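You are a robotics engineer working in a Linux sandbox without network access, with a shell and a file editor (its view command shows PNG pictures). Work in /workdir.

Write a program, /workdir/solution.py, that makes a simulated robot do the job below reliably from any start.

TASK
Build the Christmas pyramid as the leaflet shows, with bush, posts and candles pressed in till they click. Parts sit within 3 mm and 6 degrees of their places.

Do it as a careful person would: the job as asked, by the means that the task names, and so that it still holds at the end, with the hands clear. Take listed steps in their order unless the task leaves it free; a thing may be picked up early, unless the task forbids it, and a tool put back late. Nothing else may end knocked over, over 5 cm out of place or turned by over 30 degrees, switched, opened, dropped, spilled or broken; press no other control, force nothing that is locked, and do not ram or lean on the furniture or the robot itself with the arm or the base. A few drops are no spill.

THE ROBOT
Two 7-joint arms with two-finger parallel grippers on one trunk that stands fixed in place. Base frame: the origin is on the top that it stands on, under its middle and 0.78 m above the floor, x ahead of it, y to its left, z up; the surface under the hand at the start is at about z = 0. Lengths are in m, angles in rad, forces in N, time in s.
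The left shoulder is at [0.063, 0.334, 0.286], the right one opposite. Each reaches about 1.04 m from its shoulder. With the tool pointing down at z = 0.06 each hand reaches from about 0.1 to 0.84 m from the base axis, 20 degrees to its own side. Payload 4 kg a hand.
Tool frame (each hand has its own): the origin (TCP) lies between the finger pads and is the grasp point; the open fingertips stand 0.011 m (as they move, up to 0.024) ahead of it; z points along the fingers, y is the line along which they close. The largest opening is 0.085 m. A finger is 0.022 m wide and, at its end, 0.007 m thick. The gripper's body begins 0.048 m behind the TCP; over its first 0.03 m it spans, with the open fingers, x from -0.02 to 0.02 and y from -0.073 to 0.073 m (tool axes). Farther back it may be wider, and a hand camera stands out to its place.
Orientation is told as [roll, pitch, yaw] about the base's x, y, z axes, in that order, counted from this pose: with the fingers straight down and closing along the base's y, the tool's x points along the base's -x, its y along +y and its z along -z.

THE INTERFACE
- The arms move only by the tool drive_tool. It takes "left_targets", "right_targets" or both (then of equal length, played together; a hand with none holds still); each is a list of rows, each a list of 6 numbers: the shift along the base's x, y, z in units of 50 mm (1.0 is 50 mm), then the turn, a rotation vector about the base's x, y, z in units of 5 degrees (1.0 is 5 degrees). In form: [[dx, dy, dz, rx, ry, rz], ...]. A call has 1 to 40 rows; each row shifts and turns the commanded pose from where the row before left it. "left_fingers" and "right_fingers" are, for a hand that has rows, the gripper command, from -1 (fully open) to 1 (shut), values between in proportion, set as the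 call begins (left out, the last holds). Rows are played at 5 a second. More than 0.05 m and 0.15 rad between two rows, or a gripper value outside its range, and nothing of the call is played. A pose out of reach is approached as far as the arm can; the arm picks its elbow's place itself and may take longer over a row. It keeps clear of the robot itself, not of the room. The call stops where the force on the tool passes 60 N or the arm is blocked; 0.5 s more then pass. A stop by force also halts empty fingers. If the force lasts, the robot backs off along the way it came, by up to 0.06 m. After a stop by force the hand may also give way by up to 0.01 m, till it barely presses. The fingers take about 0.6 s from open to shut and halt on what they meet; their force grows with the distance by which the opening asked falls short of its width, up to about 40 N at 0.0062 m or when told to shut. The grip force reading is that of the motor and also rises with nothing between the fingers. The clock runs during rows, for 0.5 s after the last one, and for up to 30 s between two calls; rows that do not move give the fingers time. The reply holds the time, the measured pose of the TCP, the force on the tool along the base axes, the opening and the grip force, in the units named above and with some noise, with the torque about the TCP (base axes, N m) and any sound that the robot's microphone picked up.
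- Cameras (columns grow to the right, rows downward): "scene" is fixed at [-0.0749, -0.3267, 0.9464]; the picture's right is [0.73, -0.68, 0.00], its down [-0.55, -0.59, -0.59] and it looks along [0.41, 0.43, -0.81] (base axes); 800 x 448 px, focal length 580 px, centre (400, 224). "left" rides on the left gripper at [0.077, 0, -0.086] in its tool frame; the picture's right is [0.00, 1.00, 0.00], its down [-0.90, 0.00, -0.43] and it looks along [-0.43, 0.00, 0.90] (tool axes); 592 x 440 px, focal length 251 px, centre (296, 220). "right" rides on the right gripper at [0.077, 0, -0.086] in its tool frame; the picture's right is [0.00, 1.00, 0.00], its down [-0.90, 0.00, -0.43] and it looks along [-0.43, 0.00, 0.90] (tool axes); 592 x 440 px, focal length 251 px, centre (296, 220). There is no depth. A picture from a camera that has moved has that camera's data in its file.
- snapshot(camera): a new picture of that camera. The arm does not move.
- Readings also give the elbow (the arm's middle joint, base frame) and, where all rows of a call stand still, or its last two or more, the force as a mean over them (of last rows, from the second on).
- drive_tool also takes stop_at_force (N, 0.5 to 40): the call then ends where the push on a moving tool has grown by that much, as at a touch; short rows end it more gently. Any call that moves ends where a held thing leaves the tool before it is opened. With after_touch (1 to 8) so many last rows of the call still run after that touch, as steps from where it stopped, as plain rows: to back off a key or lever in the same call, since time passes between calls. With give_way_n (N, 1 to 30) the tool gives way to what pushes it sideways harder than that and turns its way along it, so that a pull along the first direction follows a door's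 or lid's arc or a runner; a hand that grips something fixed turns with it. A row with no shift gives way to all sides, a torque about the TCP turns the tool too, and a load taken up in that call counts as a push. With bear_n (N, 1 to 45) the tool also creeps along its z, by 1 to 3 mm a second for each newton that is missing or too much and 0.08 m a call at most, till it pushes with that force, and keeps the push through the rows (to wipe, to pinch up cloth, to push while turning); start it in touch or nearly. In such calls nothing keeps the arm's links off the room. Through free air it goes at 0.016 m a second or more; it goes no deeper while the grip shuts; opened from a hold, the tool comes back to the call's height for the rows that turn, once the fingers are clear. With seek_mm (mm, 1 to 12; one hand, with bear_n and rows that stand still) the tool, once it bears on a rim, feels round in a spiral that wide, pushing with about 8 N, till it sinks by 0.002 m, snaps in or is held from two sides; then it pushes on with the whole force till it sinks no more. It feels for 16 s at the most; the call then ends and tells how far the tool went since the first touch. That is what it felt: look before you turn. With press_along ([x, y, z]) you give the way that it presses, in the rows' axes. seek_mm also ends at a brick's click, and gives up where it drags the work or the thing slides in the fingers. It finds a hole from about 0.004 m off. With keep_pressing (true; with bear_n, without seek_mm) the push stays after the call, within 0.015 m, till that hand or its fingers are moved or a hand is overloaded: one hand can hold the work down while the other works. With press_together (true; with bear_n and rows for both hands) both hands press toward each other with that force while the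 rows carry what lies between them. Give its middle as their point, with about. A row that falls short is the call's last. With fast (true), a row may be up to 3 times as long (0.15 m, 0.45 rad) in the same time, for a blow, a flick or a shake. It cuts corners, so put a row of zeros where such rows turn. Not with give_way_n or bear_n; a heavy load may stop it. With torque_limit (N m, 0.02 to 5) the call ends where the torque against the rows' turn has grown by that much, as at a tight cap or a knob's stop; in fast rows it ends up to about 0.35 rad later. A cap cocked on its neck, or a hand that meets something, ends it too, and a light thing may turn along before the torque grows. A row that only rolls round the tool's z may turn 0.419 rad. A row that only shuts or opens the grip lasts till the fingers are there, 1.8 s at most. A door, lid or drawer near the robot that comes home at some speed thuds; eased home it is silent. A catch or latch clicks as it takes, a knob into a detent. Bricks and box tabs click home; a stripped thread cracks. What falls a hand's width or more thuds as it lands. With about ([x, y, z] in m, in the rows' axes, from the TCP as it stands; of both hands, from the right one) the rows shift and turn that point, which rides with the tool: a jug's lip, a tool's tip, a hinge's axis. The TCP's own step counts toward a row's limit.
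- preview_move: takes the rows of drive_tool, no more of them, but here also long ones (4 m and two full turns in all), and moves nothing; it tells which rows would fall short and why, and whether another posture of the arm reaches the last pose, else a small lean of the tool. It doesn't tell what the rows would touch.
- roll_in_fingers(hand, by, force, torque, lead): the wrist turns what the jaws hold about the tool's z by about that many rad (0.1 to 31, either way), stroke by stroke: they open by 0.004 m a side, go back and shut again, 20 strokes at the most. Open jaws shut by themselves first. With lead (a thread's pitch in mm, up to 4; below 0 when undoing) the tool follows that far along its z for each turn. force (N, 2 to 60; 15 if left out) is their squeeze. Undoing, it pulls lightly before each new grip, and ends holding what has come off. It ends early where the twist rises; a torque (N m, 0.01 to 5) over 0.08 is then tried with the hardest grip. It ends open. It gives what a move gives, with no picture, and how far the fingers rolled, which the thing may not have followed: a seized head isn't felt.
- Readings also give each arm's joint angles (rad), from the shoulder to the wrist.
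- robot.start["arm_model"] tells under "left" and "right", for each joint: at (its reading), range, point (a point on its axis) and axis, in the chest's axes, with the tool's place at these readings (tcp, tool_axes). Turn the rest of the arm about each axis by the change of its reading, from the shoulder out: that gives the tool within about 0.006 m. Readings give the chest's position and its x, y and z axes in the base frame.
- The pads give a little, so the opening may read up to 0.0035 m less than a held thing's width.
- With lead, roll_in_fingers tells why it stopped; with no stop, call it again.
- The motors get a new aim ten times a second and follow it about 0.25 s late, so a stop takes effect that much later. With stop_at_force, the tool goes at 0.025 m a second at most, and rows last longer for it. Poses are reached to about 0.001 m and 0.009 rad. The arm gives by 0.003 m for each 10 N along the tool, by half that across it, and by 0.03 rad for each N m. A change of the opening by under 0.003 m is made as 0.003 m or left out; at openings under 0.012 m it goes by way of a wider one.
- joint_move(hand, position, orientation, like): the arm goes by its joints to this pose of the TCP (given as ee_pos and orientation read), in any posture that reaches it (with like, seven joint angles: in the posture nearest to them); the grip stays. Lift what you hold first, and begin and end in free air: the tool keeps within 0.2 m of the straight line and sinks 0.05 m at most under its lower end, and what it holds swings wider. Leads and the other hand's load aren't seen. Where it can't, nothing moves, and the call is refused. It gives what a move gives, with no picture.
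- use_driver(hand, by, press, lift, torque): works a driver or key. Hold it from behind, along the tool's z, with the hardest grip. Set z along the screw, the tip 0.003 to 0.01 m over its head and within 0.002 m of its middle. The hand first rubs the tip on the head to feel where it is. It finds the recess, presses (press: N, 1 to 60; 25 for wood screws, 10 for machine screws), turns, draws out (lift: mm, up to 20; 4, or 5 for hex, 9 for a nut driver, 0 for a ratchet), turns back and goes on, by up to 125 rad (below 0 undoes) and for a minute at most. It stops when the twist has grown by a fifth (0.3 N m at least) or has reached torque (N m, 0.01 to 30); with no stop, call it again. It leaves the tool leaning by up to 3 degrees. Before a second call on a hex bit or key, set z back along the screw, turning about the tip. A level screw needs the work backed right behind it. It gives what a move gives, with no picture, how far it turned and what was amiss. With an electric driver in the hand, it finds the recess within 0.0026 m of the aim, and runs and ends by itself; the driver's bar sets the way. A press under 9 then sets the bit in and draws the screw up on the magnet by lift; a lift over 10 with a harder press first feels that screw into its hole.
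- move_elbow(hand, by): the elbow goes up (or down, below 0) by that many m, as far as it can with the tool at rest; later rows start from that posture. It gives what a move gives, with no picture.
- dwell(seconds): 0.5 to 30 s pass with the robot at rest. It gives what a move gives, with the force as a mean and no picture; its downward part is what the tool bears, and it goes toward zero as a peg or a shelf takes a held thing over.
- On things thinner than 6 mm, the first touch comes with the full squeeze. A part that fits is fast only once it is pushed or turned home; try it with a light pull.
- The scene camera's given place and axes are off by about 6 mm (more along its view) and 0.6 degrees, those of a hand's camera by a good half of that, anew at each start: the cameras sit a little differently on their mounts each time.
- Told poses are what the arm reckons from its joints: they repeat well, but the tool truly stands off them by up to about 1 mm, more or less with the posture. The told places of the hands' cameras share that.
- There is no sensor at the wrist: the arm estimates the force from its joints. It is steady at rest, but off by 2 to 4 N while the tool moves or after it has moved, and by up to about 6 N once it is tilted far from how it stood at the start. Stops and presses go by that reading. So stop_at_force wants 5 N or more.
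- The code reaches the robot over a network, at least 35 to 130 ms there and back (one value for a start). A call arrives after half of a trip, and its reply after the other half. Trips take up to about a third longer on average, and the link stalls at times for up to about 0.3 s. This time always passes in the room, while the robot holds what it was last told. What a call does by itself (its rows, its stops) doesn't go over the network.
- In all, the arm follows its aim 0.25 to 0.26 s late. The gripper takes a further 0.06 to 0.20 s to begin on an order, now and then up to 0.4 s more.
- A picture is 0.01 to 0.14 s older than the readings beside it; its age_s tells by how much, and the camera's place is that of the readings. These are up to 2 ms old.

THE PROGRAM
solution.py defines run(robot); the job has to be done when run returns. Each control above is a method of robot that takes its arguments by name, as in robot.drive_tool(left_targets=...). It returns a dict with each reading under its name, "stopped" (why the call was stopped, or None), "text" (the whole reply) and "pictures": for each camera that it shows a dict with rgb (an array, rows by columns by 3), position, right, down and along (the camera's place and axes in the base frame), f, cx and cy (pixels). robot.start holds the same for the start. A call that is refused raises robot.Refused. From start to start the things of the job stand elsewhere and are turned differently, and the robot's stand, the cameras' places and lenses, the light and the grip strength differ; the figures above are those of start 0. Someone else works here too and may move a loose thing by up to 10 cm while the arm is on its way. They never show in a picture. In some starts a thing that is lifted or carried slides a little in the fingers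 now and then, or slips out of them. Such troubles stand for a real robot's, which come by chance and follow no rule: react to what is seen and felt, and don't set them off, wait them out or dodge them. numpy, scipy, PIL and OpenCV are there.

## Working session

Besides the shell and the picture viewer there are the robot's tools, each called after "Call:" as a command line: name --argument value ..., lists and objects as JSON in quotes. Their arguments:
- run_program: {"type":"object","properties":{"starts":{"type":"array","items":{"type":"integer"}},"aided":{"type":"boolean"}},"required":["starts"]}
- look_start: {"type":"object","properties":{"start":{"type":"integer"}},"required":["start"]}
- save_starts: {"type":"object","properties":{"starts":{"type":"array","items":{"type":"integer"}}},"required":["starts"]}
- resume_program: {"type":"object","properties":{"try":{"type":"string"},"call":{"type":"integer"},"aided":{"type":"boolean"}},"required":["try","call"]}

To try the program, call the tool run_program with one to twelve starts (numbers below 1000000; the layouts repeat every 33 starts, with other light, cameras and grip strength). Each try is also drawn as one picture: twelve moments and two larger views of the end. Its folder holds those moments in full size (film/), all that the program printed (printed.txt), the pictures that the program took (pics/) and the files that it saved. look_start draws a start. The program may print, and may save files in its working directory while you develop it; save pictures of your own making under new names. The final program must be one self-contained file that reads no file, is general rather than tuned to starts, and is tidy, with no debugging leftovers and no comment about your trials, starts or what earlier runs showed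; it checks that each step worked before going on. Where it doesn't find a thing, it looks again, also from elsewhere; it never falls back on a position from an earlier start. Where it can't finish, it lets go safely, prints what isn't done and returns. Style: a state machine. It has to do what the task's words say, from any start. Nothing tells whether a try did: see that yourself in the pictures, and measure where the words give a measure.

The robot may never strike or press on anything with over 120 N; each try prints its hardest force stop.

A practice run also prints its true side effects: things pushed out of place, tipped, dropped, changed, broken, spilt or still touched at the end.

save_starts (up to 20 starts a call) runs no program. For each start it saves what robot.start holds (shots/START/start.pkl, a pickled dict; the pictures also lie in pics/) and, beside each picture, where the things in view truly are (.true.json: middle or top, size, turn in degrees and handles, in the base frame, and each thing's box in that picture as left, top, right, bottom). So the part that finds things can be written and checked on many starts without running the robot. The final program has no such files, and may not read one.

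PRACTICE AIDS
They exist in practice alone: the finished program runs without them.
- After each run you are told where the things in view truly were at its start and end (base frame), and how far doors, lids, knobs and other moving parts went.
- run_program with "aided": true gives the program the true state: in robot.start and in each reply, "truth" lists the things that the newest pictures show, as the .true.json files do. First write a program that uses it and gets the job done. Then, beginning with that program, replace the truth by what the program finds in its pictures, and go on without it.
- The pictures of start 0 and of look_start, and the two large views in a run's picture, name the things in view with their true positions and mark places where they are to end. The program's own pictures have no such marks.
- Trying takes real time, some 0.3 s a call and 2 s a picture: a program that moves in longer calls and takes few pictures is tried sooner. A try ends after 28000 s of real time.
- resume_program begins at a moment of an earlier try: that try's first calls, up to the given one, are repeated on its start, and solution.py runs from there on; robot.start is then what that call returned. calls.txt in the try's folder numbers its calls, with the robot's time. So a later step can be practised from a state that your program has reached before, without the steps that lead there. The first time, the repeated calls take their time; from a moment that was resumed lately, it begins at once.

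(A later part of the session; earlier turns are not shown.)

```bash
cd /workdir; ls; wc -l src/*.py dev/*.py; cat build.sh
```

```text
build.sh
data
dev
lg.sh
m.py
mont.py
pics
runs
shots
solution.py
src
start0
tab.py
v
   110 src/10_geometry.py
    86 src/20_arm.py
   157 src/30_shapes.py
    70 src/40_parts.py
    55 src/45_gripper.py
   189 src/50_vision.py
    27 src/55_calibrate.py
   144 src/58_search.py
   138 src/60_hand.py
   282 src/65_world.py
   251 src/70_plan.py
   166 src/75_measure.py
   497 src/80_job.py
    35 dev/ba.py
    26 dev/base0.py
    52 dev/dims.py
    48 dev/dry.py
    29 dev/dv.py
    19 dev/fake.py
    81 dev/harness.py
    18 dev/k.py
    27 dev/off.py
    47 dev/rec.py
    15 dev/t.py
    24 dev/tsearch.py
    25 dev/x1.py
  2618 total
#!/bin/bash
# build.sh            final program
# build.sh dev [stop after N fitted parts [extra.py]]     (resume finds its checkpoint by itself)
cd /workdir
if [ "$1" = dev ]; then
  cat src/*.py dev/harness.py $3 > solution.py
  echo "STOP=${2:-99}" >> solution.py
else cat src/*.py | grep -v '#dev$' > solution.py; fi
python3 -c "import ast;ast.parse(open('solution.py').read())" && wc -l solution.py
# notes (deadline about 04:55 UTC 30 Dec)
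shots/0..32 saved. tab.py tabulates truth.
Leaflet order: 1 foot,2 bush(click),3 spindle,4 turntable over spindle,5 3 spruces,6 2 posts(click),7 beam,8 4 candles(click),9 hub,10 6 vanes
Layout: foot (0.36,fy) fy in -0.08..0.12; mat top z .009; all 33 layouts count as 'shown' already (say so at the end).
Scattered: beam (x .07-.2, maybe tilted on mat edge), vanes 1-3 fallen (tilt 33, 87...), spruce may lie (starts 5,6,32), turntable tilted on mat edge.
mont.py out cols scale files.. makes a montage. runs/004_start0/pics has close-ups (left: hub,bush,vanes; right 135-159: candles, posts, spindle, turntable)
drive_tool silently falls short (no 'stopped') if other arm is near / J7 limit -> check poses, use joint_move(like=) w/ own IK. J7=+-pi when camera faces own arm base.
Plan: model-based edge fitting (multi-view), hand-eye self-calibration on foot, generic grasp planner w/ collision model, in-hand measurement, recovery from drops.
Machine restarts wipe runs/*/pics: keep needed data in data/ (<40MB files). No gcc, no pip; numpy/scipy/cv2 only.
Source is in src/*.py (concatenated by build.sh into solution.py); experiments in dev/
```

```bash
cd /workdir; cat src/00* src/10_geometry.py src/20_arm.py src/30_shapes.py 2>/dev/null
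```

```text
import enum
import functools
import heapq
import itertools
import math
import re
from dataclasses import dataclass, field

import cv2
import numpy as np
from scipy import ndimage
from scipy.spatial.transform import Rotation

MM = 0.001
DEG = math.pi / 180
X, Y, Z = np.eye(3)
HANDS = ("left", "right")
DOWN = np.diag([-1.0, 1.0, -1.0])


# ---------------------------------------------------------------- rigid motions

def unit(v):
    v = np.asarray(v, float)
    return v / np.maximum(np.linalg.norm(v, axis=-1, keepdims=True), 1e-12)


def wrap(angle, period=2 * math.pi):
    return (angle + period / 2) % period - period / 2


def turn(vector):
    """Rotation matrix of a rotation vector."""
    return cv2.Rodrigues(np.asarray(vector, float).reshape(3, 1))[0]


def rotvec(matrix):
    return Rotation.from_matrix(matrix[:3, :3]).as_rotvec()


def pose(position=(0, 0, 0), rotation=None):
    out = np.eye(4)
    out[:3, 3] = position
    if rotation is not None:
        out[:3, :3] = rotation
    return out


def inverse(t):
    return pose(-t[:3, :3].T @ t[:3, 3], t[:3, :3].T)


def carry(t, points):
    return np.asarray(points) @ t[:3, :3].T + t[:3, 3]


def shifted(t, by):
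    return pose(t[:3, 3] + by, t[:3, :3])


def difference(a, b):
    """The shift and the rotation vector that take one pose to another."""
    return np.r_[b[:3, 3] - a[:3, 3], rotvec(b[:3, :3] @ a[:3, :3].T)]


def nudge(place, step, pivot):
    """A pose moved by a shift and by a turn about a point."""
    rotation = turn(step[3:])
    return pose(pivot + step[:3] + rotation @ (place[:3, 3] - pivot), rotation @ place[:3, :3])


def between(a, b, share):
    return nudge(a, share * difference(a, b), a[:3, 3])


def gap(a, b):
    """Distance and angle from one pose to another."""
    cosine = (np.trace(b[:3, :3] @ a[:3, :3].T) - 1) / 2
    return float(np.linalg.norm(b[:3, 3] - a[:3, 3])), math.acos(min(1.0, max(-1.0, cosine)))


def swing(a, b):
    """The least rotation that takes direction a to direction b."""
    axis = np.cross(a, b)
    if np.linalg.norm(axis) < 1e-9:
        axis = 1e-12 * np.cross(a, X if abs(a[0]) < 0.9 else Y)
    return turn(axis / np.linalg.norm(axis) * math.atan2(np.linalg.norm(axis), np.dot(a, b)))


def yaw_of(t):
    return math.atan2(t[1, 0] - t[0, 1], t[0, 0] + t[1, 1])


def lean_of(t):
    return math.acos(min(1.0, max(-1.0, t[2, 2])))


def level(vector):
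    return vector * np.array([1.0, 1.0, 0.0])


def spun_like(place, other):
    """A pose turned about its own z so as to come as near as it can to another's orientation."""
    return pose(place[:3, 3], swing(other[:3, 2], place[:3, 2]) @ other[:3, :3])


def tool_turn(yaw=0.0, pitch=0.0, roll=0.0):
    """Tool orientation; a positive pitch lifts the camera's side."""
    return turn(Z * yaw) @ turn(Y * pitch) @ turn(X * roll) @ DOWN


# ---------------------------------------------------------------- arm kinematics

def spin_z(a):
    c, s, zero = np.cos(a), np.sin(a), np.zeros_like(a)
    return np.stack([c, -s, zero, s, c, zero, zero, zero, zero + 1], -1).reshape(*np.shape(a), 3, 3)


def spin_y(a):
    c, s, zero = np.cos(a), np.sin(a), np.zeros_like(a)
    return np.stack([c, zero, s, zero, zero + 1, zero, -s, zero, c], -1).reshape(*np.shape(a), 3, 3)


class Kinematics:
    """An arm with a ball shoulder, an elbow and a ball wrist, sized from the robot's arm model."""

    SWIVELS = np.linspace(-1.2, 1.2, 13)

    def __init__(self, model, chest):
        now, points, axes = np.eye(4), [], []
        for at, point, axis in zip(model["at"], model["point"], model["axis"]):
            points.append(carry(now, point))
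            axes.append(now[:3, :3] @ axis)
            back = turn(-at * unit(axis))
            now = now @ pose(point - back @ point, back)
        tcp = carry(now, model["tcp"])
        self.sign = np.sign([a[1] + a[2] for a in axes])
        self.shoulder = np.array([points[0][0], points[0][1], points[1][2]]) + chest
        self.upper = points[3][2] - points[1][2]
        self.fore = points[5][2] - points[3][2]
        self.hand = tcp[2] - points[5][2]
        self.rest = now[:3, :3] @ np.array(model["tool_axes"]).T
        self.low, self.high = np.array(model["range"]).T

    def forward(self, joints):
        """Elbow, wrist and tool pose at these joint angles."""
        q = np.asarray(joints) * self.sign
        r = spin_z(q[0]) @ spin_y(q[1])
        elbow = self.shoulder + self.upper * r[:, 2]
        r = r @ spin_z(q[2]) @ spin_y(q[3])
        wrist = elbow + self.fore * r[:, 2]
        r = r @ spin_z(q[4]) @ spin_y(q[5]) @ spin_z(q[6])
        return elbow, wrist, pose(wrist + self.hand * r[:, 2], r @ self.rest)

    def postures(self, tool, swivels=SWIVELS):
        """Joint angles that reach a tool pose, and their costs (infinite beyond the limits)."""
        wrist = tool[:3, 3] - self.hand * tool[:3, 2]
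        line = wrist - self.shoulder
        span = np.linalg.norm(line)
        bend = (span ** 2 - self.upper ** 2 - self.fore ** 2) / (2 * self.upper * self.fore)
        if abs(bend) > 0.97:
            return np.zeros((1, 7)), np.array([np.inf])
        line = line / span
        rise = math.acos((self.upper ** 2 + span ** 2 - self.fore ** 2) / (2 * self.upper * span))
        up = unit(Z - line * line[2])
        swivel = np.tile(swivels, 4)
        back = np.repeat([1.0, 1.0, -1.0, -1.0], len(swivels))
        flip = np.repeat([1.0, -1.0, 1.0, -1.0], len(swivels))
        upper = math.cos(rise) * line + math.sin(rise) * (
            np.outer(np.cos(swivel), up) + np.outer(np.sin(swivel), np.cross(line, up)))
        q1 = np.arctan2(back * upper[:, 1], back * upper[:, 0])
        q2 = back * np.arccos(upper[:, 2])
        r = spin_z(q1) @ spin_y(q2)
        fore = np.einsum("nji,nj->ni", r, wrist - self.shoulder - self.upper * upper)
        q3 = np.arctan2(fore[:, 1], fore[:, 0])
        q4 = np.full_like(q1, math.acos(bend))
        r = (r @ spin_z(q3) @ spin_y(q4)).transpose(0, 2, 1) @ tool[:3, :3] @ self.rest.T
        q5 = np.arctan2(flip * r[:, 1, 2], flip * r[:, 0, 2])
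        q6 = flip * np.arccos(np.clip(r[:, 2, 2], -1, 1))
        q7 = np.arctan2(flip * r[:, 2, 1], -flip * r[:, 2, 0])
        q = np.stack([q1, q2, q3, q4, q5, q6, q7], 1) * self.sign
        room = np.minimum(q - self.low, self.high - q)
        room[:, 3] *= 3
        cost = (swivel ** 2 + 0.15 * q3 ** 2 + 0.1 * q5 ** 2
                + 8 * (np.maximum(0, 0.5 - room) ** 2).sum(1) + 12 * np.maximum(0, 0.45 - abs(q6)) ** 2)
        return q, np.where(room.min(1) > 0.12, cost, np.inf)

    def best(self, tool):
        q, cost = self.postures(tool)
        return q[cost.argmin()], float(cost.min())

    def nearest(self, tool, joints):
        """The posture for a tool pose that lies next to these joint angles, if there is one."""
        q, cost = self.postures(tool)
        change = np.where(np.isfinite(cost), np.linalg.norm(q - joints, axis=1), np.inf)
        return q[change.argmin()] if change.min() < 1.8 else None

# ---------------------------------------------------------------- solids

SIDES = 16


def circle(count):
    angle = np.arange(count) * 2 * math.pi / count
    return np.stack([np.cos(angle), np.sin(angle), 0 * angle], 1)


def steps(length, spacing):
    count = max(1, round(length / spacing))
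    return (np.arange(count) + 0.5) / count


class Round:
    """A cylinder or cone along z, perhaps bored; sizes in mm."""

    def __init__(self, paint, z0, z1, r0, r1=None, bore=0.0, at=(0, 0), rims=(True, True)):
        self.paint, self.rims = paint, rims
        self.z0, self.z1, self.r0, self.bore = z0 * MM, z1 * MM, r0 * MM, bore * MM
        self.r1 = self.r0 if r1 is None else r1 * MM
        self.at = np.array([at[0], at[1], 0.0]) * MM
        self.slope = (self.r0 - self.r1) / (self.z1 - self.z0)

    def planes(self):
        side = circle(SIDES) + self.slope * Z
        reach = side @ self.at + self.r0 * math.cos(math.pi / SIDES) + self.slope * self.z0
        norm = math.hypot(1, self.slope)
        return np.r_[side / norm, [Z, -Z]], np.r_[reach / norm, self.z1, -self.z0]

    def edges(self, spacing):
        """Rows of point, tangent and the normals of the two faces that meet there."""
        for z, radius, face, drawn in ((self.z0, self.r0, -Z, self.rims[0]), (self.z1, self.r1, Z, self.rims[1])):
            for r, bored in ((radius, False), (self.bore, True)):
                if drawn and r > 1.2 * MM:
                    out = circle(int(np.clip(2 * math.pi * r / spacing, 10, 90)))
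                    flat = np.tile(face, (len(out), 1))
                    yield np.stack([self.at + z * Z + r * out, np.cross(Z, out), flat,
                                    flat if bored else unit(out + self.slope * Z)], 1)

    def flanks(self, spacing):
        """Rows of axis point, radius and slope, from which the outline is found for any eye."""
        share = steps(self.z1 - self.z0, spacing)
        return np.c_[self.at + np.outer(self.z0 + share * (self.z1 - self.z0), Z),
                     self.r0 + share * (self.r1 - self.r0), np.full(len(share), self.slope)]

    def skin(self, spacing):
        levels = np.linspace(0, 1, 2 + int((self.z1 - self.z0) / spacing))
        rings = [(self.z0 + s * (self.z1 - self.z0), self.r0 + s * (self.r1 - self.r0)) for s in levels]
        rings += [(self.z1, r) for r in np.arange(self.r1 - spacing, self.bore, -spacing)]
        return np.concatenate([self.at + z * Z + r * circle(6 + int(2 * math.pi * r / spacing)) for z, r in rings])


class Prism:
    """A convex outline (counterclockwise) drawn up along the z of a frame; sizes in mm."""

    def __init__(self, paint, outline, z0, z1, frame=None, hole=None):
        self.paint, self.z0, self.z1 = paint, z0 * MM, z1 * MM
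        self.frame = np.eye(4) if frame is None else frame
        self.outline = np.c_[np.array(outline) * MM, np.zeros(len(outline))]
        self.hole = None if hole is None else np.c_[np.array(hole) * MM, np.zeros(len(hole))]
        self.out = np.cross(unit(np.roll(self.outline, -1, 0) - self.outline), Z)

    def planes(self):
        normals = np.r_[self.out, [Z, -Z]] @ self.frame[:3, :3].T
        return normals, np.r_[(self.out * self.outline).sum(1), self.z1, -self.z0] + normals @ self.frame[:3, 3]

    def edges(self, spacing):
        lines = []
        for i, (a, b) in enumerate(zip(self.outline, np.roll(self.outline, -1, 0))):
            lines += [(a + self.z0 * Z, b + self.z0 * Z, -Z, self.out[i]),
                      (a + self.z1 * Z, b + self.z1 * Z, Z, self.out[i])]
            if self.z1 - self.z0 > 4 * MM:
                lines.append((a + self.z0 * Z, a + self.z1 * Z, self.out[i - 1], self.out[i]))
        if self.hole is not None:
            lines += [(a + self.z1 * Z, b + self.z1 * Z, Z, Z) for a, b in zip(self.hole, np.roll(self.hole, -1, 0))]
        for a, b, n1, n2 in lines:
            points = carry(self.frame, a + np.outer(steps(np.linalg.norm(b - a), spacing), b - a))
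            rest = np.array([unit(b - a), n1, n2]) @ self.frame[:3, :3].T
            yield np.concatenate([points[:, None], np.tile(rest, (len(points), 1, 1))], 1)

    def flanks(self, spacing):
        return np.zeros((0, 5))

    def skin(self, spacing):
        middle = self.outline.mean(0)
        rim = np.concatenate([np.linspace(a, b, 1 + int(np.linalg.norm(b - a) / spacing), endpoint=False)
                              for a, b in zip(self.outline, np.roll(self.outline, -1, 0))])
        levels = np.linspace(self.z0, self.z1, 2 + int((self.z1 - self.z0) / spacing))
        inner = middle + (rim[::2] - middle) * 0.4 + self.z1 * Z
        return carry(self.frame, np.concatenate([rim + z * Z for z in levels] + [inner]))


def turned(paint, profile):
    """The smooth run of cones through these heights and radii."""
    return [Round(paint, z0, z1, r0, r1, rims=(False, False)) for (z0, r0), (z1, r1) in itertools.pairwise(profile)]


def rect(x0, x1, y0, y1):
    return [(x0, y0), (x1, y0), (x1, y1), (x0, y1)]


class Shape:
    """A rigid thing made of convex solids."""

    def __init__(self, solids, spacing=2.0, paint=None):
        self.solids, spacing = solids, spacing * MM
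        edges = [(e, s.paint) for s in solids for e in s.edges(spacing)]
        flanks = [(s.flanks(spacing), s.paint) for s in solids]
        self.edges = np.concatenate([e for e, _ in edges])
        self.flanks = np.concatenate([f for f, _ in flanks])
        self.paints = np.array([p for rows, p in edges + flanks + flanks for _ in rows])
        self.palette, counts = np.unique(self.paints, return_counts=True)
        self.main_paint = paint or self.palette[counts.argmax()]
        planes = [s.planes() for s in solids]
        self.normals = np.concatenate([n for n, _ in planes])
        self.reaches = np.concatenate([r for _, r in planes])
        self.firsts = np.cumsum([0] + [len(r) for _, r in planes[:-1]])
        self.skin, self.sparse = (np.concatenate([s.skin(pitch) for s in solids]) for pitch in (5 * MM, 20 * MM))
        self.middle = (self.skin.min(0) + self.skin.max(0)) / 2
        self.radius = np.linalg.norm(self.skin - self.middle, axis=1).max()

    def distance(self, points):
        """A lower bound of each point's distance from the shape; negative inside."""
        return np.maximum.reduceat(points @ self.normals.T - self.reaches, self.firsts, 1).min(1)

    def hides(self, points, eye):
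        """Whether the shape stands between each point and the eye."""
        ray = eye - points
        depth = self.reaches - 0.15 * MM - points @ self.normals.T
        rate = ray @ self.normals.T
        cross = depth / np.where(abs(rate) < 1e-12, 1e-12, rate)
        enter = np.maximum.reduceat(np.where(rate < -1e-12, cross, 0), self.firsts, 1)
        leave = np.minimum.reduceat(np.where(rate < -1e-12, 1, cross), self.firsts, 1)
        return (np.maximum(enter, 0) < np.minimum(leave, 1)).any(1)

    def contour(self, eye):
        """Edge points that an eye sees, with tangents, outward directions (zero on creases) and paints."""
        point, tangent, n1, n2 = self.edges.transpose(1, 0, 2)
        front1, front2 = ((eye - point) * n1).sum(1) > 0, ((eye - point) * n2).sum(1) > 0
        points, tangents, seen = [point], [tangent], [front1 | front2]
        outward = [(n1 + n2) * (front1 != front2)[:, None]]
        axis, radius, slope = self.flanks[:, :3], self.flanks[:, 3], self.flanks[:, 4]
        look = eye - axis
        cosine = (radius - slope * look[:, 2]) / np.maximum(np.hypot(look[:, 0], look[:, 1]), 1e-9)
        for side in (-1, 1):
            angle = np.arctan2(look[:, 1], look[:, 0]) + side * np.arccos(np.clip(cosine, -1, 1))
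            out = np.stack([np.cos(angle), np.sin(angle), 0 * angle], 1)
            points.append(axis + radius[:, None] * out)
            tangents.append(unit(Z - slope[:, None] * out))
            outward.append(out + slope[:, None] * Z)
            seen.append(abs(cosine) < 1)
        points, keep = np.concatenate(points), np.flatnonzero(np.concatenate(seen))
        keep = keep[~self.hides(points[keep], eye)]
        return points[keep], np.concatenate(tangents)[keep], np.concatenate(outward)[keep], self.paints[keep]
```

```bash
cd /workdir; cat src/40_parts.py src/45_gripper.py
```

```text
# ---------------------------------------------------------------- the kit (sizes in mm, origin under the middle)

POST_SOCKETS = [(0, 68), (0, -68)]
CANDLE_CUPS = [(69.4, 54.2), (69.4, -54.2), (-69.4, 54.2), (-69.4, -54.2)]
SPRUCE_RINGS = [tuple(36 * c[:2]) for c in circle(3)]
VANE_SOCKETS = [pose(20 * MM * c, turn(Z * k * 60 * DEG)) for k, c in enumerate(circle(6))]
BLADE = [(29.8, 11.2), (88, 21.2), (93.7, 19.7), (98, 15.7), (100, 10.5)]


@dataclass(eq=False)
class Kind:
    name: str
    shape: Shape
    count: int
    folds: int                  # turns about z that look alike; 0 for a round thing
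    rests: tuple = ((0, 0),)    # roll and pitch in degrees at which it can lie on a level top
    held_rests: int = 0         # how many of the first rests need a stand

    @property
    def spare_rests(self):
        return self.rests[self.held_rests:][:2 - self.held_rests]

    def turns(self, round_steps=24):
        count = self.folds or round_steps
        return [pose(rotation=turn(Z * k * 2 * math.pi / count)) for k in range(count)]


FOOT = Kind("foot", Shape(
    [Round("brass", 0, 5.7, 110, rims=(False, True)), Round("dark", 5.7, 20, 108, 105, rims=(False, True)),
     Round("dark", 20, 28, 14.5, bore=10.1)]
    + [Round("wood", 20, 30, 11.6, bore=4.9, at=at) for at in POST_SOCKETS]
    + [Round("brass", 20, 31, 9.6, bore=6.9, at=at) for at in CANDLE_CUPS]
    + [Round("brass", 20, 22, 11.5, 16.5, at=at, rims=(False, True)) for at in CANDLE_CUPS], 2.5, "dark"), 1, 2)
BUSH = Kind("bush", Shape([Round("brass", 0, 23, 9.9, bore=3.8)], 1.5), 1, 0, ((0, 0), (0, 90)))
SPINDLE = Kind("spindle", Shape([Round("steel", 0, 152.5, 3.55), Round("steel", 22, 25, 9),
                                 Round("steel", 152.5, 176, 2.4)], 1.5), 1, 0, ((0, 0), (0, 92.5)), 1)
TURNTABLE = Kind("turntable", Shape(
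    [Round("white", 0, 6, 52), Round("wood", 6, 28, 10, bore=3.9)]
    + [Round("wood", 6, 12, 12.5, bore=9.2, at=at) for at in SPRUCE_RINGS], 2, "white"), 1, 3)
SPRUCE = Kind("spruce", Shape([Round("dark", 0, 13, 8.4), Round("green", 13, 26, 12.6, 8.3),
                               Round("green", 26, 39, 11.2, 5.6), Round("green", 39, 58, 8.3, 0.6)], 1.5),
              3, 0, ((0, 0), (0, 97)))
POST = Kind("post", Shape(
    [Round("wood", 0, 10, 4.6), Round("wood", 10, 12.8, 8.35, rims=(True, False)), Round("red", 12.8, 16.3, 8.6)]
    + turned("wood", [(16.3, 8.35), (23.5, 6.5), (31, 8.2), (50, 7.4), (92, 7.4), (111.5, 8.1), (117, 6.5), (124.9, 8.35)])
    + [Round("red", 124.9, 128.4, 8.6), Round("wood", 128.4, 131.6, 8.35, rims=(False, True)),
       Round("wood", 131.6, 147, 3.2)]), 2, 0, ((0, 0), (0, 90)), 1)
BEAM = Kind("beam", Shape([Prism("dark", rect(-85, 85, -13, 13), 0, 11)]
                          + [Round("dark", 10, 11, r, at=(x, 0), rims=(False, True))
                             for x, r in ((-68, 3.8), (0, 4.5), (68, 3.8))]), 1, 2)
CANDLE = Kind("candle", Shape([Round("red", 0, 62.5, 6.6), Round("red", 62.5, 70, 6.6, 1.5, rims=(False, False))], 1.5),
              4, 0, ((0, 0), (0, 90)))
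HUB = Kind("hub", Shape(
    [Round("red", 0, 6, 29), Round("red", 6, 36, 8.6, bore=3.0)]
    + [Prism("red", rect(-7.4, 7.4, -6.4, 6.4), 6, 18, frame, rect(-5.3, 5.3, -4.25, 4.25)) for frame in VANE_SOCKETS],
    1.5), 1, 6)
VANE = Kind("vane", Shape(
    [Prism("wood", rect(-5, 5, -3.9, 3.9), 0, 13), Prism("wood", rect(-5, 35.7, -3.95, 3.95), 13, 24.1),
     Prism("wood", [(x, -y) for x, y in BLADE] + BLADE[::-1], -0.7, 0.7, pose((0, 0, 19.3 * MM), turn(X * 30 * DEG)))],
    1.5), 6, 1, ((0, 2.5), (-32, 11), (-50, 4), (-68, 0), (-87, -8), (150, 0)), 1)
VANE_HOLDER = Kind("vane holder", Shape([Prism("wood", rect(-8.2, 8.2, -7.4, 7.4), 0, 12, None, rect(-5.2, 5.2, -4.2, 4.2))],
                                        1.5), 6, 2)
STANDS = {SPINDLE: Round("wood", 0, 16, 12), POST: Round("wood", 0, 9, 12), CANDLE: Round("wood", 0, 7, 11.6)}


@functools.cache
def stood(kind):
    """A slim part together with the stand that it comes in."""
    return Kind(kind.name, Shape(kind.shape.solids + [STANDS[kind]], 2, kind.shape.main_paint), kind.count, 0)

# ---------------------------------------------------------------- the hand (tool frame)

LENS = pose((0.0768, 0.0, -0.0858), np.array([[0, -0.9026, -0.4305], [1, 0, 0], [0, -0.4305, 0.9026]]))
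WIDEST = 0.085
SIDEWAYS = pose(rotation=np.array([Y, Z, X]).T)


def fingertip(opening):
    """How far the fingertips stand ahead of the TCP."""
    return math.sqrt(0.0565 ** 2 - (opening / 2 - 0.005) ** 2) - 0.0322


def bar(a, b, radius):
    """The outline of a link between two pivots."""
    along = unit(np.subtract(b, a)) * radius
    side = np.array([-along[1], along[0]])
    corners = [(-1, -0.5), (-0.5, -1), (0.5, -1), (1, -0.5), (1, 0.5), (0.5, 1), (-0.5, 1), (-1, 0.5)]
    return [(b if u > 0 else a) + u * along + v * side for u, v in corners]


@functools.cache
def hand_solids(half):
    """The fingers, the body and the camera, with the pads `half` mm from the middle."""
    tip = fingertip(2 * half * MM) / MM
    bend = math.acos((half - 5) / 56.5) - math.acos(37.5 / 56.5) - 0.13
    crank = (30.6 + 31.8 * math.cos(bend), -83.1 + 31.8 * math.sin(bend))
    outer, inner = (half + 25.7, tip - 51), (half + 7.8, tip - 44.6)
    fingers = []
    for frame in (SIDEWAYS, pose(rotation=turn(Z * math.pi)) @ SIDEWAYS):
        fingers += [Prism("pad", rect(half, half + 7.5, tip - 38, tip), -11, 11, frame),
                    Prism("pad", [(half + 7, tip - 48), outer, (half + 12, tip - 24), (half + 7, tip - 18)], -8, 8, frame),
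                    Prism("pad", bar(crank, outer, 7), -13.5, 13.5, frame),
                    Prism("pad", bar((12.7, -76.6), inner, 6), -19.5, 19.5, frame)]
    body = [Prism("pad", rect(-20, 20, -38, 38), -80, -62), Prism("pad", rect(-31, 31, -40, 40), -100, -78),
            Round("pad", -145, -100, 40), Round("pad", -240, -145, 48), Round("pad", -350, -240, 60)]
    camera = [Prism("pad", rect(-22, 22, -16, 16), -27, 3, LENS), Prism("pad", rect(30, 70, -10, 10), -125, -100),
              Prism("pad", rect(-58, -25, -20, 20), -118, -74)]
    return fingers, body, camera


@functools.cache
def hand_shape(half):
    return Shape(sum(hand_solids(half), []), 8)


def half_mm(opening):
    return round(min(opening, WIDEST) / (2 * MM))


@functools.cache
def jaws_shape(half):
    """The part of the hand that its own camera sees."""
    fingers, body, _ = hand_solids(half)
    return Shape(fingers + body[:2], 8)
```

```bash
cd /workdir; cat src/50_vision.py src/55_calibrate.py src/58_search.py
```

```text
# ---------------------------------------------------------------- pictures

def sample(image, points):
    """The image's values at an array of (column, row) places, interpolated."""
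    flat = np.ascontiguousarray(points, np.float32).reshape(len(points), -1, 2)
    values = cv2.remap(image, flat, None, cv2.INTER_LINEAR, borderMode=cv2.BORDER_REPLICATE)
    return values.reshape(*points.shape[:-1], *image.shape[2:])


# Ranges of log(red / green), log(green / blue) and log(brightness) for each paint.
PAINTS = {
    "mat": ((-0.10, 0.02), (0.15, 0.27), (3.3, 5.2)),
    "dark": ((0.27, 0.55), (0.12, 0.42), (3.0, 4.8)),
    "wood": ((0.17, 0.32), (0.32, 0.50), (4.2, 5.6)),
    "white": ((0.0, 0.18), (0.02, 0.20), (4.9, 5.6)),
    "steel": ((0.05, 0.22), (0.0, 0.30), (3.5, 5.6)),
    "brass": ((0.0, 0.36), (0.62, 2.0), (2.8, 5.6)),
    "green": ((-0.9, -0.28), (0.3, 0.8), (2.8, 4.8)),
    "red": ((0.62, 2.5), (0.0, 0.5), (2.8, 5.2)),
}
FOOT_TONE = (0.365, 0.27)
HEADINGS = 8


def tones(rgb):
    level = np.log(rgb + np.float32(4))
    return np.stack([level[..., 0] - level[..., 1], level[..., 1] - level[..., 2],
                     np.log(rgb.mean(-1, dtype=np.float32) + 4)], -1)


class Mount:
    """Where a hand's camera truly sits relative to its told place, and its colour cast."""

    def __init__(self):
        self.error = np.eye(4)
        self.cast = np.zeros(3, np.float32)
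        self.known = False


class View:
    """One picture of a hand's camera."""

    TINTS = np.array([[1 / 3, 1 / 3, 1 / 3], [1.3, -1.3, 0], [0.6, 0.6, -1.2]], np.float32)

    def __init__(self, picture, mount, tool, opening):
        self.rgb, self.mount, self.tool = np.asarray(picture["rgb"]), mount, tool
        u, _, vt = np.linalg.svd(np.array([picture["right"], picture["down"], picture["along"]]).T)
        self.told = pose(picture["position"], u @ vt)
        self.focal, self.centre = picture["f"], np.array([picture["cx"], picture["cy"]]) - 0.5
        self.tints = (32 * cv2.GaussianBlur(self.rgb.astype(np.float32), (0, 0), 0.6) @ self.TINTS.T).astype(np.int16)
        self.free = self.clear_of_hand(opening)

    @property
    def camera(self):
        return self.told @ self.mount.error

    def clear_of_hand(self, opening):
        mask = np.ones(self.rgb.shape[:2], np.uint8)
        for solid in jaws_shape(half_mm(opening)).solids:
            seen = carry(inverse(LENS @ self.mount.error), solid.skin(8 * MM))
            seen = seen[seen[:, 2] > 0.01]
            hull = cv2.convexHull((self.centre + self.focal * seen[:, :2] / seen[:, 2:]).round().astype(np.int32))
            cv2.fillConvexPoly(mask, hull, 0)
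        mask[[0, -1]] = mask[:, [0, -1]] = 0
        return cv2.erode(mask, np.ones((5, 5), np.uint8))

    def project(self, points):
        seen = carry(inverse(self.camera), points)
        depth = seen[..., 2:]
        return np.where(depth > 0.01, self.centre + self.focal * seen[..., :2] / np.maximum(depth, 0.01), -9.0)

    def lookup(self, image, pixels):
        """The nearest values of an image; its border stands for all that lies outside."""
        columns = np.clip(pixels[..., 0] + 0.5, 0, image.shape[1] - 1).astype(np.intp)
        rows = np.clip(pixels[..., 1] + 0.5, 0, image.shape[0] - 1).astype(np.intp)
        return image[rows, columns]

    def shows(self, points):
        return self.lookup(self.free, self.project(points)) > 0

    def likeness(self, paint, rgb):
        """How well colours agree with a paint, from 0 to 1."""
        low, high = np.array(PAINTS[paint], np.float32).T
        tone = tones(rgb) - self.mount.cast
        off = np.maximum(0, np.maximum(low - tone, tone - high)) / np.float32([0.04, 0.05, 0.15])
        return np.exp(-0.5 * (off ** 2).sum(-1))

    def evidence(self, paint):
        """For each heading, a half-size map of how near an edge of that heading lies beside this paint."""
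        tints = self.tints / np.float32(32)
        dx, dy = (cv2.Sobel(tints, -1, *order, scale=1 / 8) for order in ((1, 0), (0, 1)))
        xx, xy, yy = (cv2.blur(np.einsum("ijk,ijk->ij", a, b), (3, 3)) for a, b in ((dx, dx), (dx, dy), (dy, dy)))
        power = np.hypot(xx - yy, 2 * xy) * 100 / np.maximum(tints[..., 0], 25)
        painted = self.likeness(paint, cv2.blur(self.rgb, (2, 2)))
        strength = power / (power + 4.0 ** 2) * (0.15 + 0.85 * cv2.dilate(painted, np.ones((5, 5))))
        heading, maps = np.arctan2(2 * xy, xx - yy), []
        for k in range(HEADINGS):
            level = strength * np.maximum(0, np.cos(heading - k * 2 * math.pi / HEADINGS)) ** 2
            level = cv2.GaussianBlur(cv2.dilate(level, np.ones((3, 3))), (0, 0), 1.0)
            maps.append(np.where(self.free > 0, level, 0.35)[::2, ::2])
        maps = np.pad(np.array(maps)[:, 1:-1, 1:-1], ((0, 0), (1, 1), (1, 1)), constant_values=0.35)
        return (255 * maps).astype(np.uint8)

    def contour(self, shape, place, others=()):
        """The part of a shape's contour that this picture shows, in the shape's own frame."""
        eye = self.camera[:3, 3]
        rows = shape.contour(carry(inverse(place), eye))
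        points = carry(place, rows[0])
        keep = self.shows(points)
        middle = carry(place, shape.middle)
        for other, where, *in_hand in others:
            where = self.tool @ where if in_hand else where
            centre = carry(where, other.middle)
            share = np.clip((centre - eye) @ (middle - eye) / ((middle - eye) @ (middle - eye)), 0, 1)
            if np.linalg.norm(eye + share * (middle - eye) - centre) < other.radius + shape.radius:
                back = inverse(where)
                keep[keep] = ~other.hides(carry(back, points[keep]), carry(back, eye))
        return [r[keep] for r in rows]

    def across(self, points, tangents):
        """Pixels of edge points, the edges' normals in the picture, and the pixels that a metre of edge covers."""
        pixels = self.project(points)
        along = (self.project(points + 1e-4 * tangents) - pixels) / 1e-4
        length = np.linalg.norm(along, axis=1)
        return pixels, np.c_[along[:, 1], -along[:, 0]] / np.maximum(length, 1e-9)[:, None], length

    def edges_near(self, pixels, normals, reach):
        """Offsets and strengths (0 to 1) of the picture's edges along each normal."""
        offsets = np.arange(-reach - 1.5, reach + 1.6, 0.5)
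        line = pixels[:, None] + offsets[:, None] * normals[:, None]
        side = np.c_[-normals[:, 1], normals[:, 0]][:, None]
        before, level, after = (sample(self.tints, line + k * side) / np.float32(32) for k in (-1, 0, 1))
        level = (before + level + after) / 3
        scale = np.sqrt(np.maximum(level[:, 1:-1, 0], 25) / 100)
        change = np.linalg.norm(level[:, 2:] - level[:, :-2], axis=2) / scale
        sideways = np.linalg.norm(after - before, axis=2)[:, 1:-1] / (2 * scale)
        low, top, high = change[:, :-2], change[:, 1:-1], change[:, 2:]
        peak = (top > low) & (top >= high) & (sideways[:, 1:-1] < 0.6 * top)
        exact = offsets[2:-2] + 0.25 * (high - low) / np.maximum(2 * top - low - high, 1e-6)
        return exact, np.where(peak, top ** 2 / (top ** 2 + 5.0 ** 2), 0)

    def match(self, points, tangents, slack):
        """For each edge point: its offset from the likeliest edge, a weight, and the offset's gradient in space."""
        pixels, normals, length = self.across(points, tangents)
        offsets, strengths = self.edges_near(pixels, normals, math.ceil(2.5 * slack))
        likely = strengths * np.exp(-0.5 * (np.minimum(abs(offsets), 50) / slack) ** 2)
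        rows, best = np.arange(len(points)), likely.argmax(1)
        camera = self.camera
        seen = carry(inverse(camera), points)
        gradient = self.focal / seen[:, 2:] * np.c_[normals, -(normals * seen[:, :2]).sum(1) / seen[:, 2]]
        share = np.minimum(1, length * MM)
        return np.clip(offsets[rows, best], -50, 50), likely[rows, best], share, gradient @ camera[:3, :3].T


@dataclass
class Fit:
    place: np.ndarray
    score: float
    count: float


def refine(shape, start, views, spread, others=(), slacks=(3, 2.5, 2, 1.5, 1.2, 1, 0.8, 0.8), axes=None, pivot=None):
    """Fits a shape's pose to the edges in the views.

    spread: how far the pose may be from the start, as three shifts and three turns along `axes`.
    """
    pivot = shape.middle if pivot is None else pivot
    frame = np.kron(np.eye(2), np.eye(3) if axes is None else axes)
    prior = frame @ np.diag(1 / np.asarray(spread, float) ** 2) @ frame.T
    place, score, count = start, 0.0, 0.0
    for index, slack in enumerate(slacks):
        if index % 3 == 0:
            contours = [v.contour(shape, place, others) for v in views]
        centre = carry(place, pivot)
        off = np.r_[centre - carry(start, pivot), rotvec(place @ inverse(start))]
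        normal, right, score, count = prior.copy(), -prior @ off, 0.0, 0.0
        for view, (points, tangents, _, _) in zip(views, contours):
            if len(points) < 6:
                continue
            points = carry(place, points)
            offset, likely, share, gradient = view.match(points, tangents @ place[:3, :3].T, slack)
            rows = np.c_[gradient, np.cross(points - centre, gradient)]
            weight = likely * share / max(1.0, share.sum() / 150)
            normal += rows.T @ (rows * weight[:, None])
            right += rows.T @ (offset * weight)
            score, count = score + likely @ share, count + share.sum()
        place = nudge(place, np.linalg.solve(normal, right), centre)
    return Fit(place, score / max(count, 10.0), count)


def calibrate(mount, views, shape, start):
    """Fits a camera's mount together with the pose of a thing that it saw from several sides."""
    place, size = start, 12 + 6 * len(views)
    spread = np.r_[[6 * MM] * 3, [0.6 * DEG] * 3, [20 * MM] * 3, 0.2 * DEG, 0.2 * DEG, 10 * DEG,
                   np.tile([0.3 * MM] * 3 + [0.0005] * 3, len(views))]
    sway = np.zeros((len(views), 6))
    for slack in (7, 6, 5, 4, 4, 3, 3, 2, 2, 1.5, 1.5, 1, 1, 1, 0.8, 0.8, 0.8):
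        off = np.r_[mount.error[:3, 3], rotvec(mount.error), place[:3, 3] - start[:3, 3],
                    rotvec(place @ inverse(start)), sway.ravel()]
        normal, right = np.diag(1 / spread ** 2), -off / spread ** 2
        for i, view in enumerate(views):
            seen = nudge(place, sway[i], place[:3, 3])
            points, tangents, _, _ = view.contour(shape, seen)
            points, camera = carry(seen, points), view.camera
            offset, likely, share, gradient = view.match(points, tangents @ seen[:3, :3].T, slack)
            rows = np.zeros((len(points), size))
            rows[:, :3] = -gradient @ camera[:3, :3]
            rows[:, 3:6] = -np.cross(points - camera[:3, 3], gradient) @ camera[:3, :3]
            rows[:, 6:12] = rows[:, 12 + 6 * i:18 + 6 * i] = np.c_[gradient, np.cross(points - place[:3, 3], gradient)]
            normal += rows.T @ (rows * (likely * share)[:, None])
            right += rows.T @ (offset * likely * share)
        step = np.linalg.solve(normal, right)
        mount.error = mount.error @ pose(step[:3], turn(step[3:6]))
        place, sway = nudge(place, step[6:12], place[:3, 3]), sway + step[12:].reshape(-1, 6)
    return place


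# ---------------------------------------------------------------- finding parts

TILE = 0.048
SHIFTS = np.array([(x, y, 0) for x in np.arange(-22, 23, 4) for y in np.arange(-22, 23, 4)], np.float32) * MM


def laid(shape, rotation, spot):
    """The pose of a shape turned this way, with its middle over a spot and its lowest point on it."""
    height = (shape.skin @ rotation[2]).min()
    return pose(spot - (rotation @ shape.middle) * (1, 1, 0) - height * Z, rotation)


def rest_turn(yaw, roll, pitch):
    return turn(Z * yaw) @ turn(Y * pitch * DEG) @ turn(X * roll * DEG)


@functools.cache
def lies(kind):
    """Each way in which a part can lie at the origin, finely enough for a first match."""
    out = []
    for roll, pitch in kind.rests:
        upright = (roll, pitch) == (0, 0)
        span = 2 * math.pi / (max(kind.folds, 1) if upright else 1)
        count = 1 if upright and not kind.folds else math.ceil(span * min(kind.shape.radius, 0.09) / (7 * MM))
        out += [laid(kind.shape, rest_turn(span * k / count, roll, pitch), np.zeros(3)) for k in range(count)]
    return np.array(out)


@functools.cache
def sketch(shape, direction):
    """A few contour points, with tangents and paints, as seen from about this direction."""
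    look = unit(direction)
    points, tangents, _, paints = shape.contour(shape.middle + 0.3 * look)
    length = np.cumsum(np.linalg.norm(np.cross(tangents, look), axis=1))
    picks = np.searchsorted(length, steps(40, 1) * length[-1])
    return points[picks], tangents[picks], np.searchsorted(shape.palette, paints[picks])


def tile_scores(kind, view, maps, spot):
    """How well the picture's edges agree with each lie at each shift round a spot."""
    places, camera = lies(kind), view.camera
    turns, origins = places[:, :3, :3], places[:, :3, 3] + spot
    looks = unit(np.einsum("hji,hj->hi", turns, camera[:3, 3] - origins) - kind.shape.middle)
    points, tangents, paints = map(np.array, zip(*(sketch(kind.shape, tuple(d)) for d in (4 * looks).round())))
    seen = (points @ turns.transpose(0, 2, 1) + (origins - camera[:3, 3])[:, None]) @ camera[:3, :3]
    along = tangents @ turns.transpose(0, 2, 1) @ camera[:3, :3]
    along = along[..., :2] - seen[..., :2] * along[..., 2:] / np.maximum(seen[..., 2:], 0.01)
    heading = (np.arctan2(along[..., 0], -along[..., 1]) * HEADINGS / math.pi).round().astype(np.int32) % HEADINGS
    x, y, z = (seen[..., k, None].astype(np.float32) + (SHIFTS @ camera[:3, k]).astype(np.float32) for k in range(3))
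    scale = np.float32(view.focal / 2) / np.maximum(z, np.float32(0.01))
    height, width = maps.shape[2:]
    columns = np.clip(x * scale + np.float32(view.centre[0] / 2 + 0.5), 0, width - 1).astype(np.int32)
    rows = np.clip(y * scale + np.float32(view.centre[1] / 2 + 0.5), 0, height - 1).astype(np.int32)
    layer = ((paints * HEADINGS + heading) * height).astype(np.int32)
    return maps.take((layer[..., None] + rows) * width + columns).mean(1, dtype=np.float32) / 255


def painted(shape, place, views, others=()):
    """How well the colours on a shape's visible skin agree with its paints."""
    found = [np.zeros(0)]
    for view in views:
        points, _, outward, paints = view.contour(shape, place, others)
        rim = outward.any(1)
        pixels = view.project(carry(place, points[rim]))
        inward = unit(pixels - view.project(carry(place, points[rim] + 1e-4 * outward[rim])))
        colours = view.lookup(view.rgb, pixels + 2 * inward)
        found += [view.likeness(paint, colours[paints[rim] == paint]) for paint in shape.palette]
    found = np.concatenate(found)
    return float(found.sum() / max(len(found), 10))


def nearest_views(views, point, count):
    return sorted((v for v in views if v.shows(point)), key=lambda v: np.linalg.norm(v.camera[:3, 3] - point))[:count]


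def locate(kind, start, views, floor, others=()):
    """Fits a loose part from a rough pose; it counts as lying level where that fits as well."""
    shape, slacks = kind.shape, (4, 3, 3, 2, 2, 1.5, 1.2, 1, 0.8)
    fit = refine(shape, start, views, [6 * MM] * 3 + [12 * DEG] * 3, others, slacks)
    if (0, 0) in kind.rests and lean_of(fit.place) < 20 * DEG:
        spot = carry(fit.place, shape.middle)
        upright = pose((*spot[:2], floor(spot)), swing(fit.place[:3, 2], Z) @ fit.place[:3, :3])
        level = refine(shape, upright, views, [4 * MM, 4 * MM, 0.7 * MM, 0.1 * DEG, 0.1 * DEG, 6 * DEG], others, slacks[3:])
        if level.score > fit.score - 0.02:
            fit = level
    fit.score *= 0.5 + 0.5 * min(1.0, painted(shape, fit.place, views, others) / 0.7)
    return fit


def overlap(shape, place, other, where):
    """Whether two shapes would stand in each other."""
    if np.linalg.norm(carry(place, shape.middle) - carry(where, other.middle)) > shape.radius + other.radius:
        return False
    points = carry(inverse(where) @ place, shape.skin[::3])
    return (other.distance(points) < 2 * MM).mean() > 0.25


def search(kind, views, box, floor, others=(), count=1):
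    """The best fits for a kind of part within a box (x0, x1, y0, y1) on the table, best first."""
    shape, maps, guesses = kind.shape, {}, []
    for x, y in itertools.product(np.arange(box[0] + TILE / 2, box[1] + TILE / 2, TILE),
                                  np.arange(box[2] + TILE / 2, box[3] + TILE / 2, TILE)):
        spot = np.array([x, y, np.mean([floor((x + dx, y + dy)) for dx, dy, _ in SHIFTS[::13]])])
        near = nearest_views(views, spot + 0.015 * Z, 3)
        probes = spot + np.concatenate([1.5 * SHIFTS + z * Z for z in (0.008, 0.024)])
        if not near or np.mean([v.likeness(shape.main_paint, v.lookup(v.rgb, v.project(probes))) for v in near], 0).max() < 0.6:
            continue
        for view in near:
            if view not in maps:
                maps[view] = np.array([view.evidence(paint) for paint in shape.palette])
        scores = np.mean([tile_scores(kind, view, maps[view], spot) for view in near], 0)
        for lie in np.argsort(-scores.max(1))[:3]:
            guesses.append((scores[lie].max(), shifted(lies(kind)[lie], spot + SHIFTS[scores[lie].argmax()])))
    fits, tried = [], 0
    for score, place in sorted(guesses, key=lambda guess: -guess[0]):
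        if score < 0.3 or tried >= 12 + 9 * count:
            break
        if not any(overlap(shape, place, *other) for other in others):
            fits.append(locate(kind, place, nearest_views(views, carry(place, shape.middle), 4), floor, others))
            tried += 1
    best = []
    for fit in sorted(fits, key=lambda fit: -fit.score):
        if not any(overlap(shape, fit.place, *other) for other in [*others, *((shape, b.place) for b in best)]):
            best.append(fit)
    return best


def find_mat(views, foot):
    """The mat under the foot, as a shape and its pose."""
    cell, size = 3 * MM, 400
    grid = foot[:3, 3] + cell * np.stack(np.broadcast_arrays(*(np.ogrid[:size, :size]), size / 2), -1) - cell * size / 2
    votes, counts = np.zeros((2, size, size))
    for view in views:
        shown = view.shows(grid)
        votes += shown * view.likeness("mat", view.lookup(view.rgb, view.project(grid)))
        counts += shown
    green = cv2.morphologyEx((votes > 0.55 * np.maximum(counts, 1)).astype(np.uint8), cv2.MORPH_OPEN, np.ones((7, 7)))
    labels, _ = ndimage.label(green | (np.linalg.norm(grid - foot[:3, 3], axis=2) < 0.14))
    points = grid[labels == labels[size // 2, size // 2]][:, :2]
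    (x, y), (length, width), angle = cv2.minAreaRect((points / MM).astype(np.float32))
    slab = Shape([Prism("mat", rect(-length / 2, length / 2, -width / 2, width / 2), -20, 0)], 50)
    return slab, pose((x * MM, y * MM, foot[2, 3]), turn(Z * angle * DEG))
```

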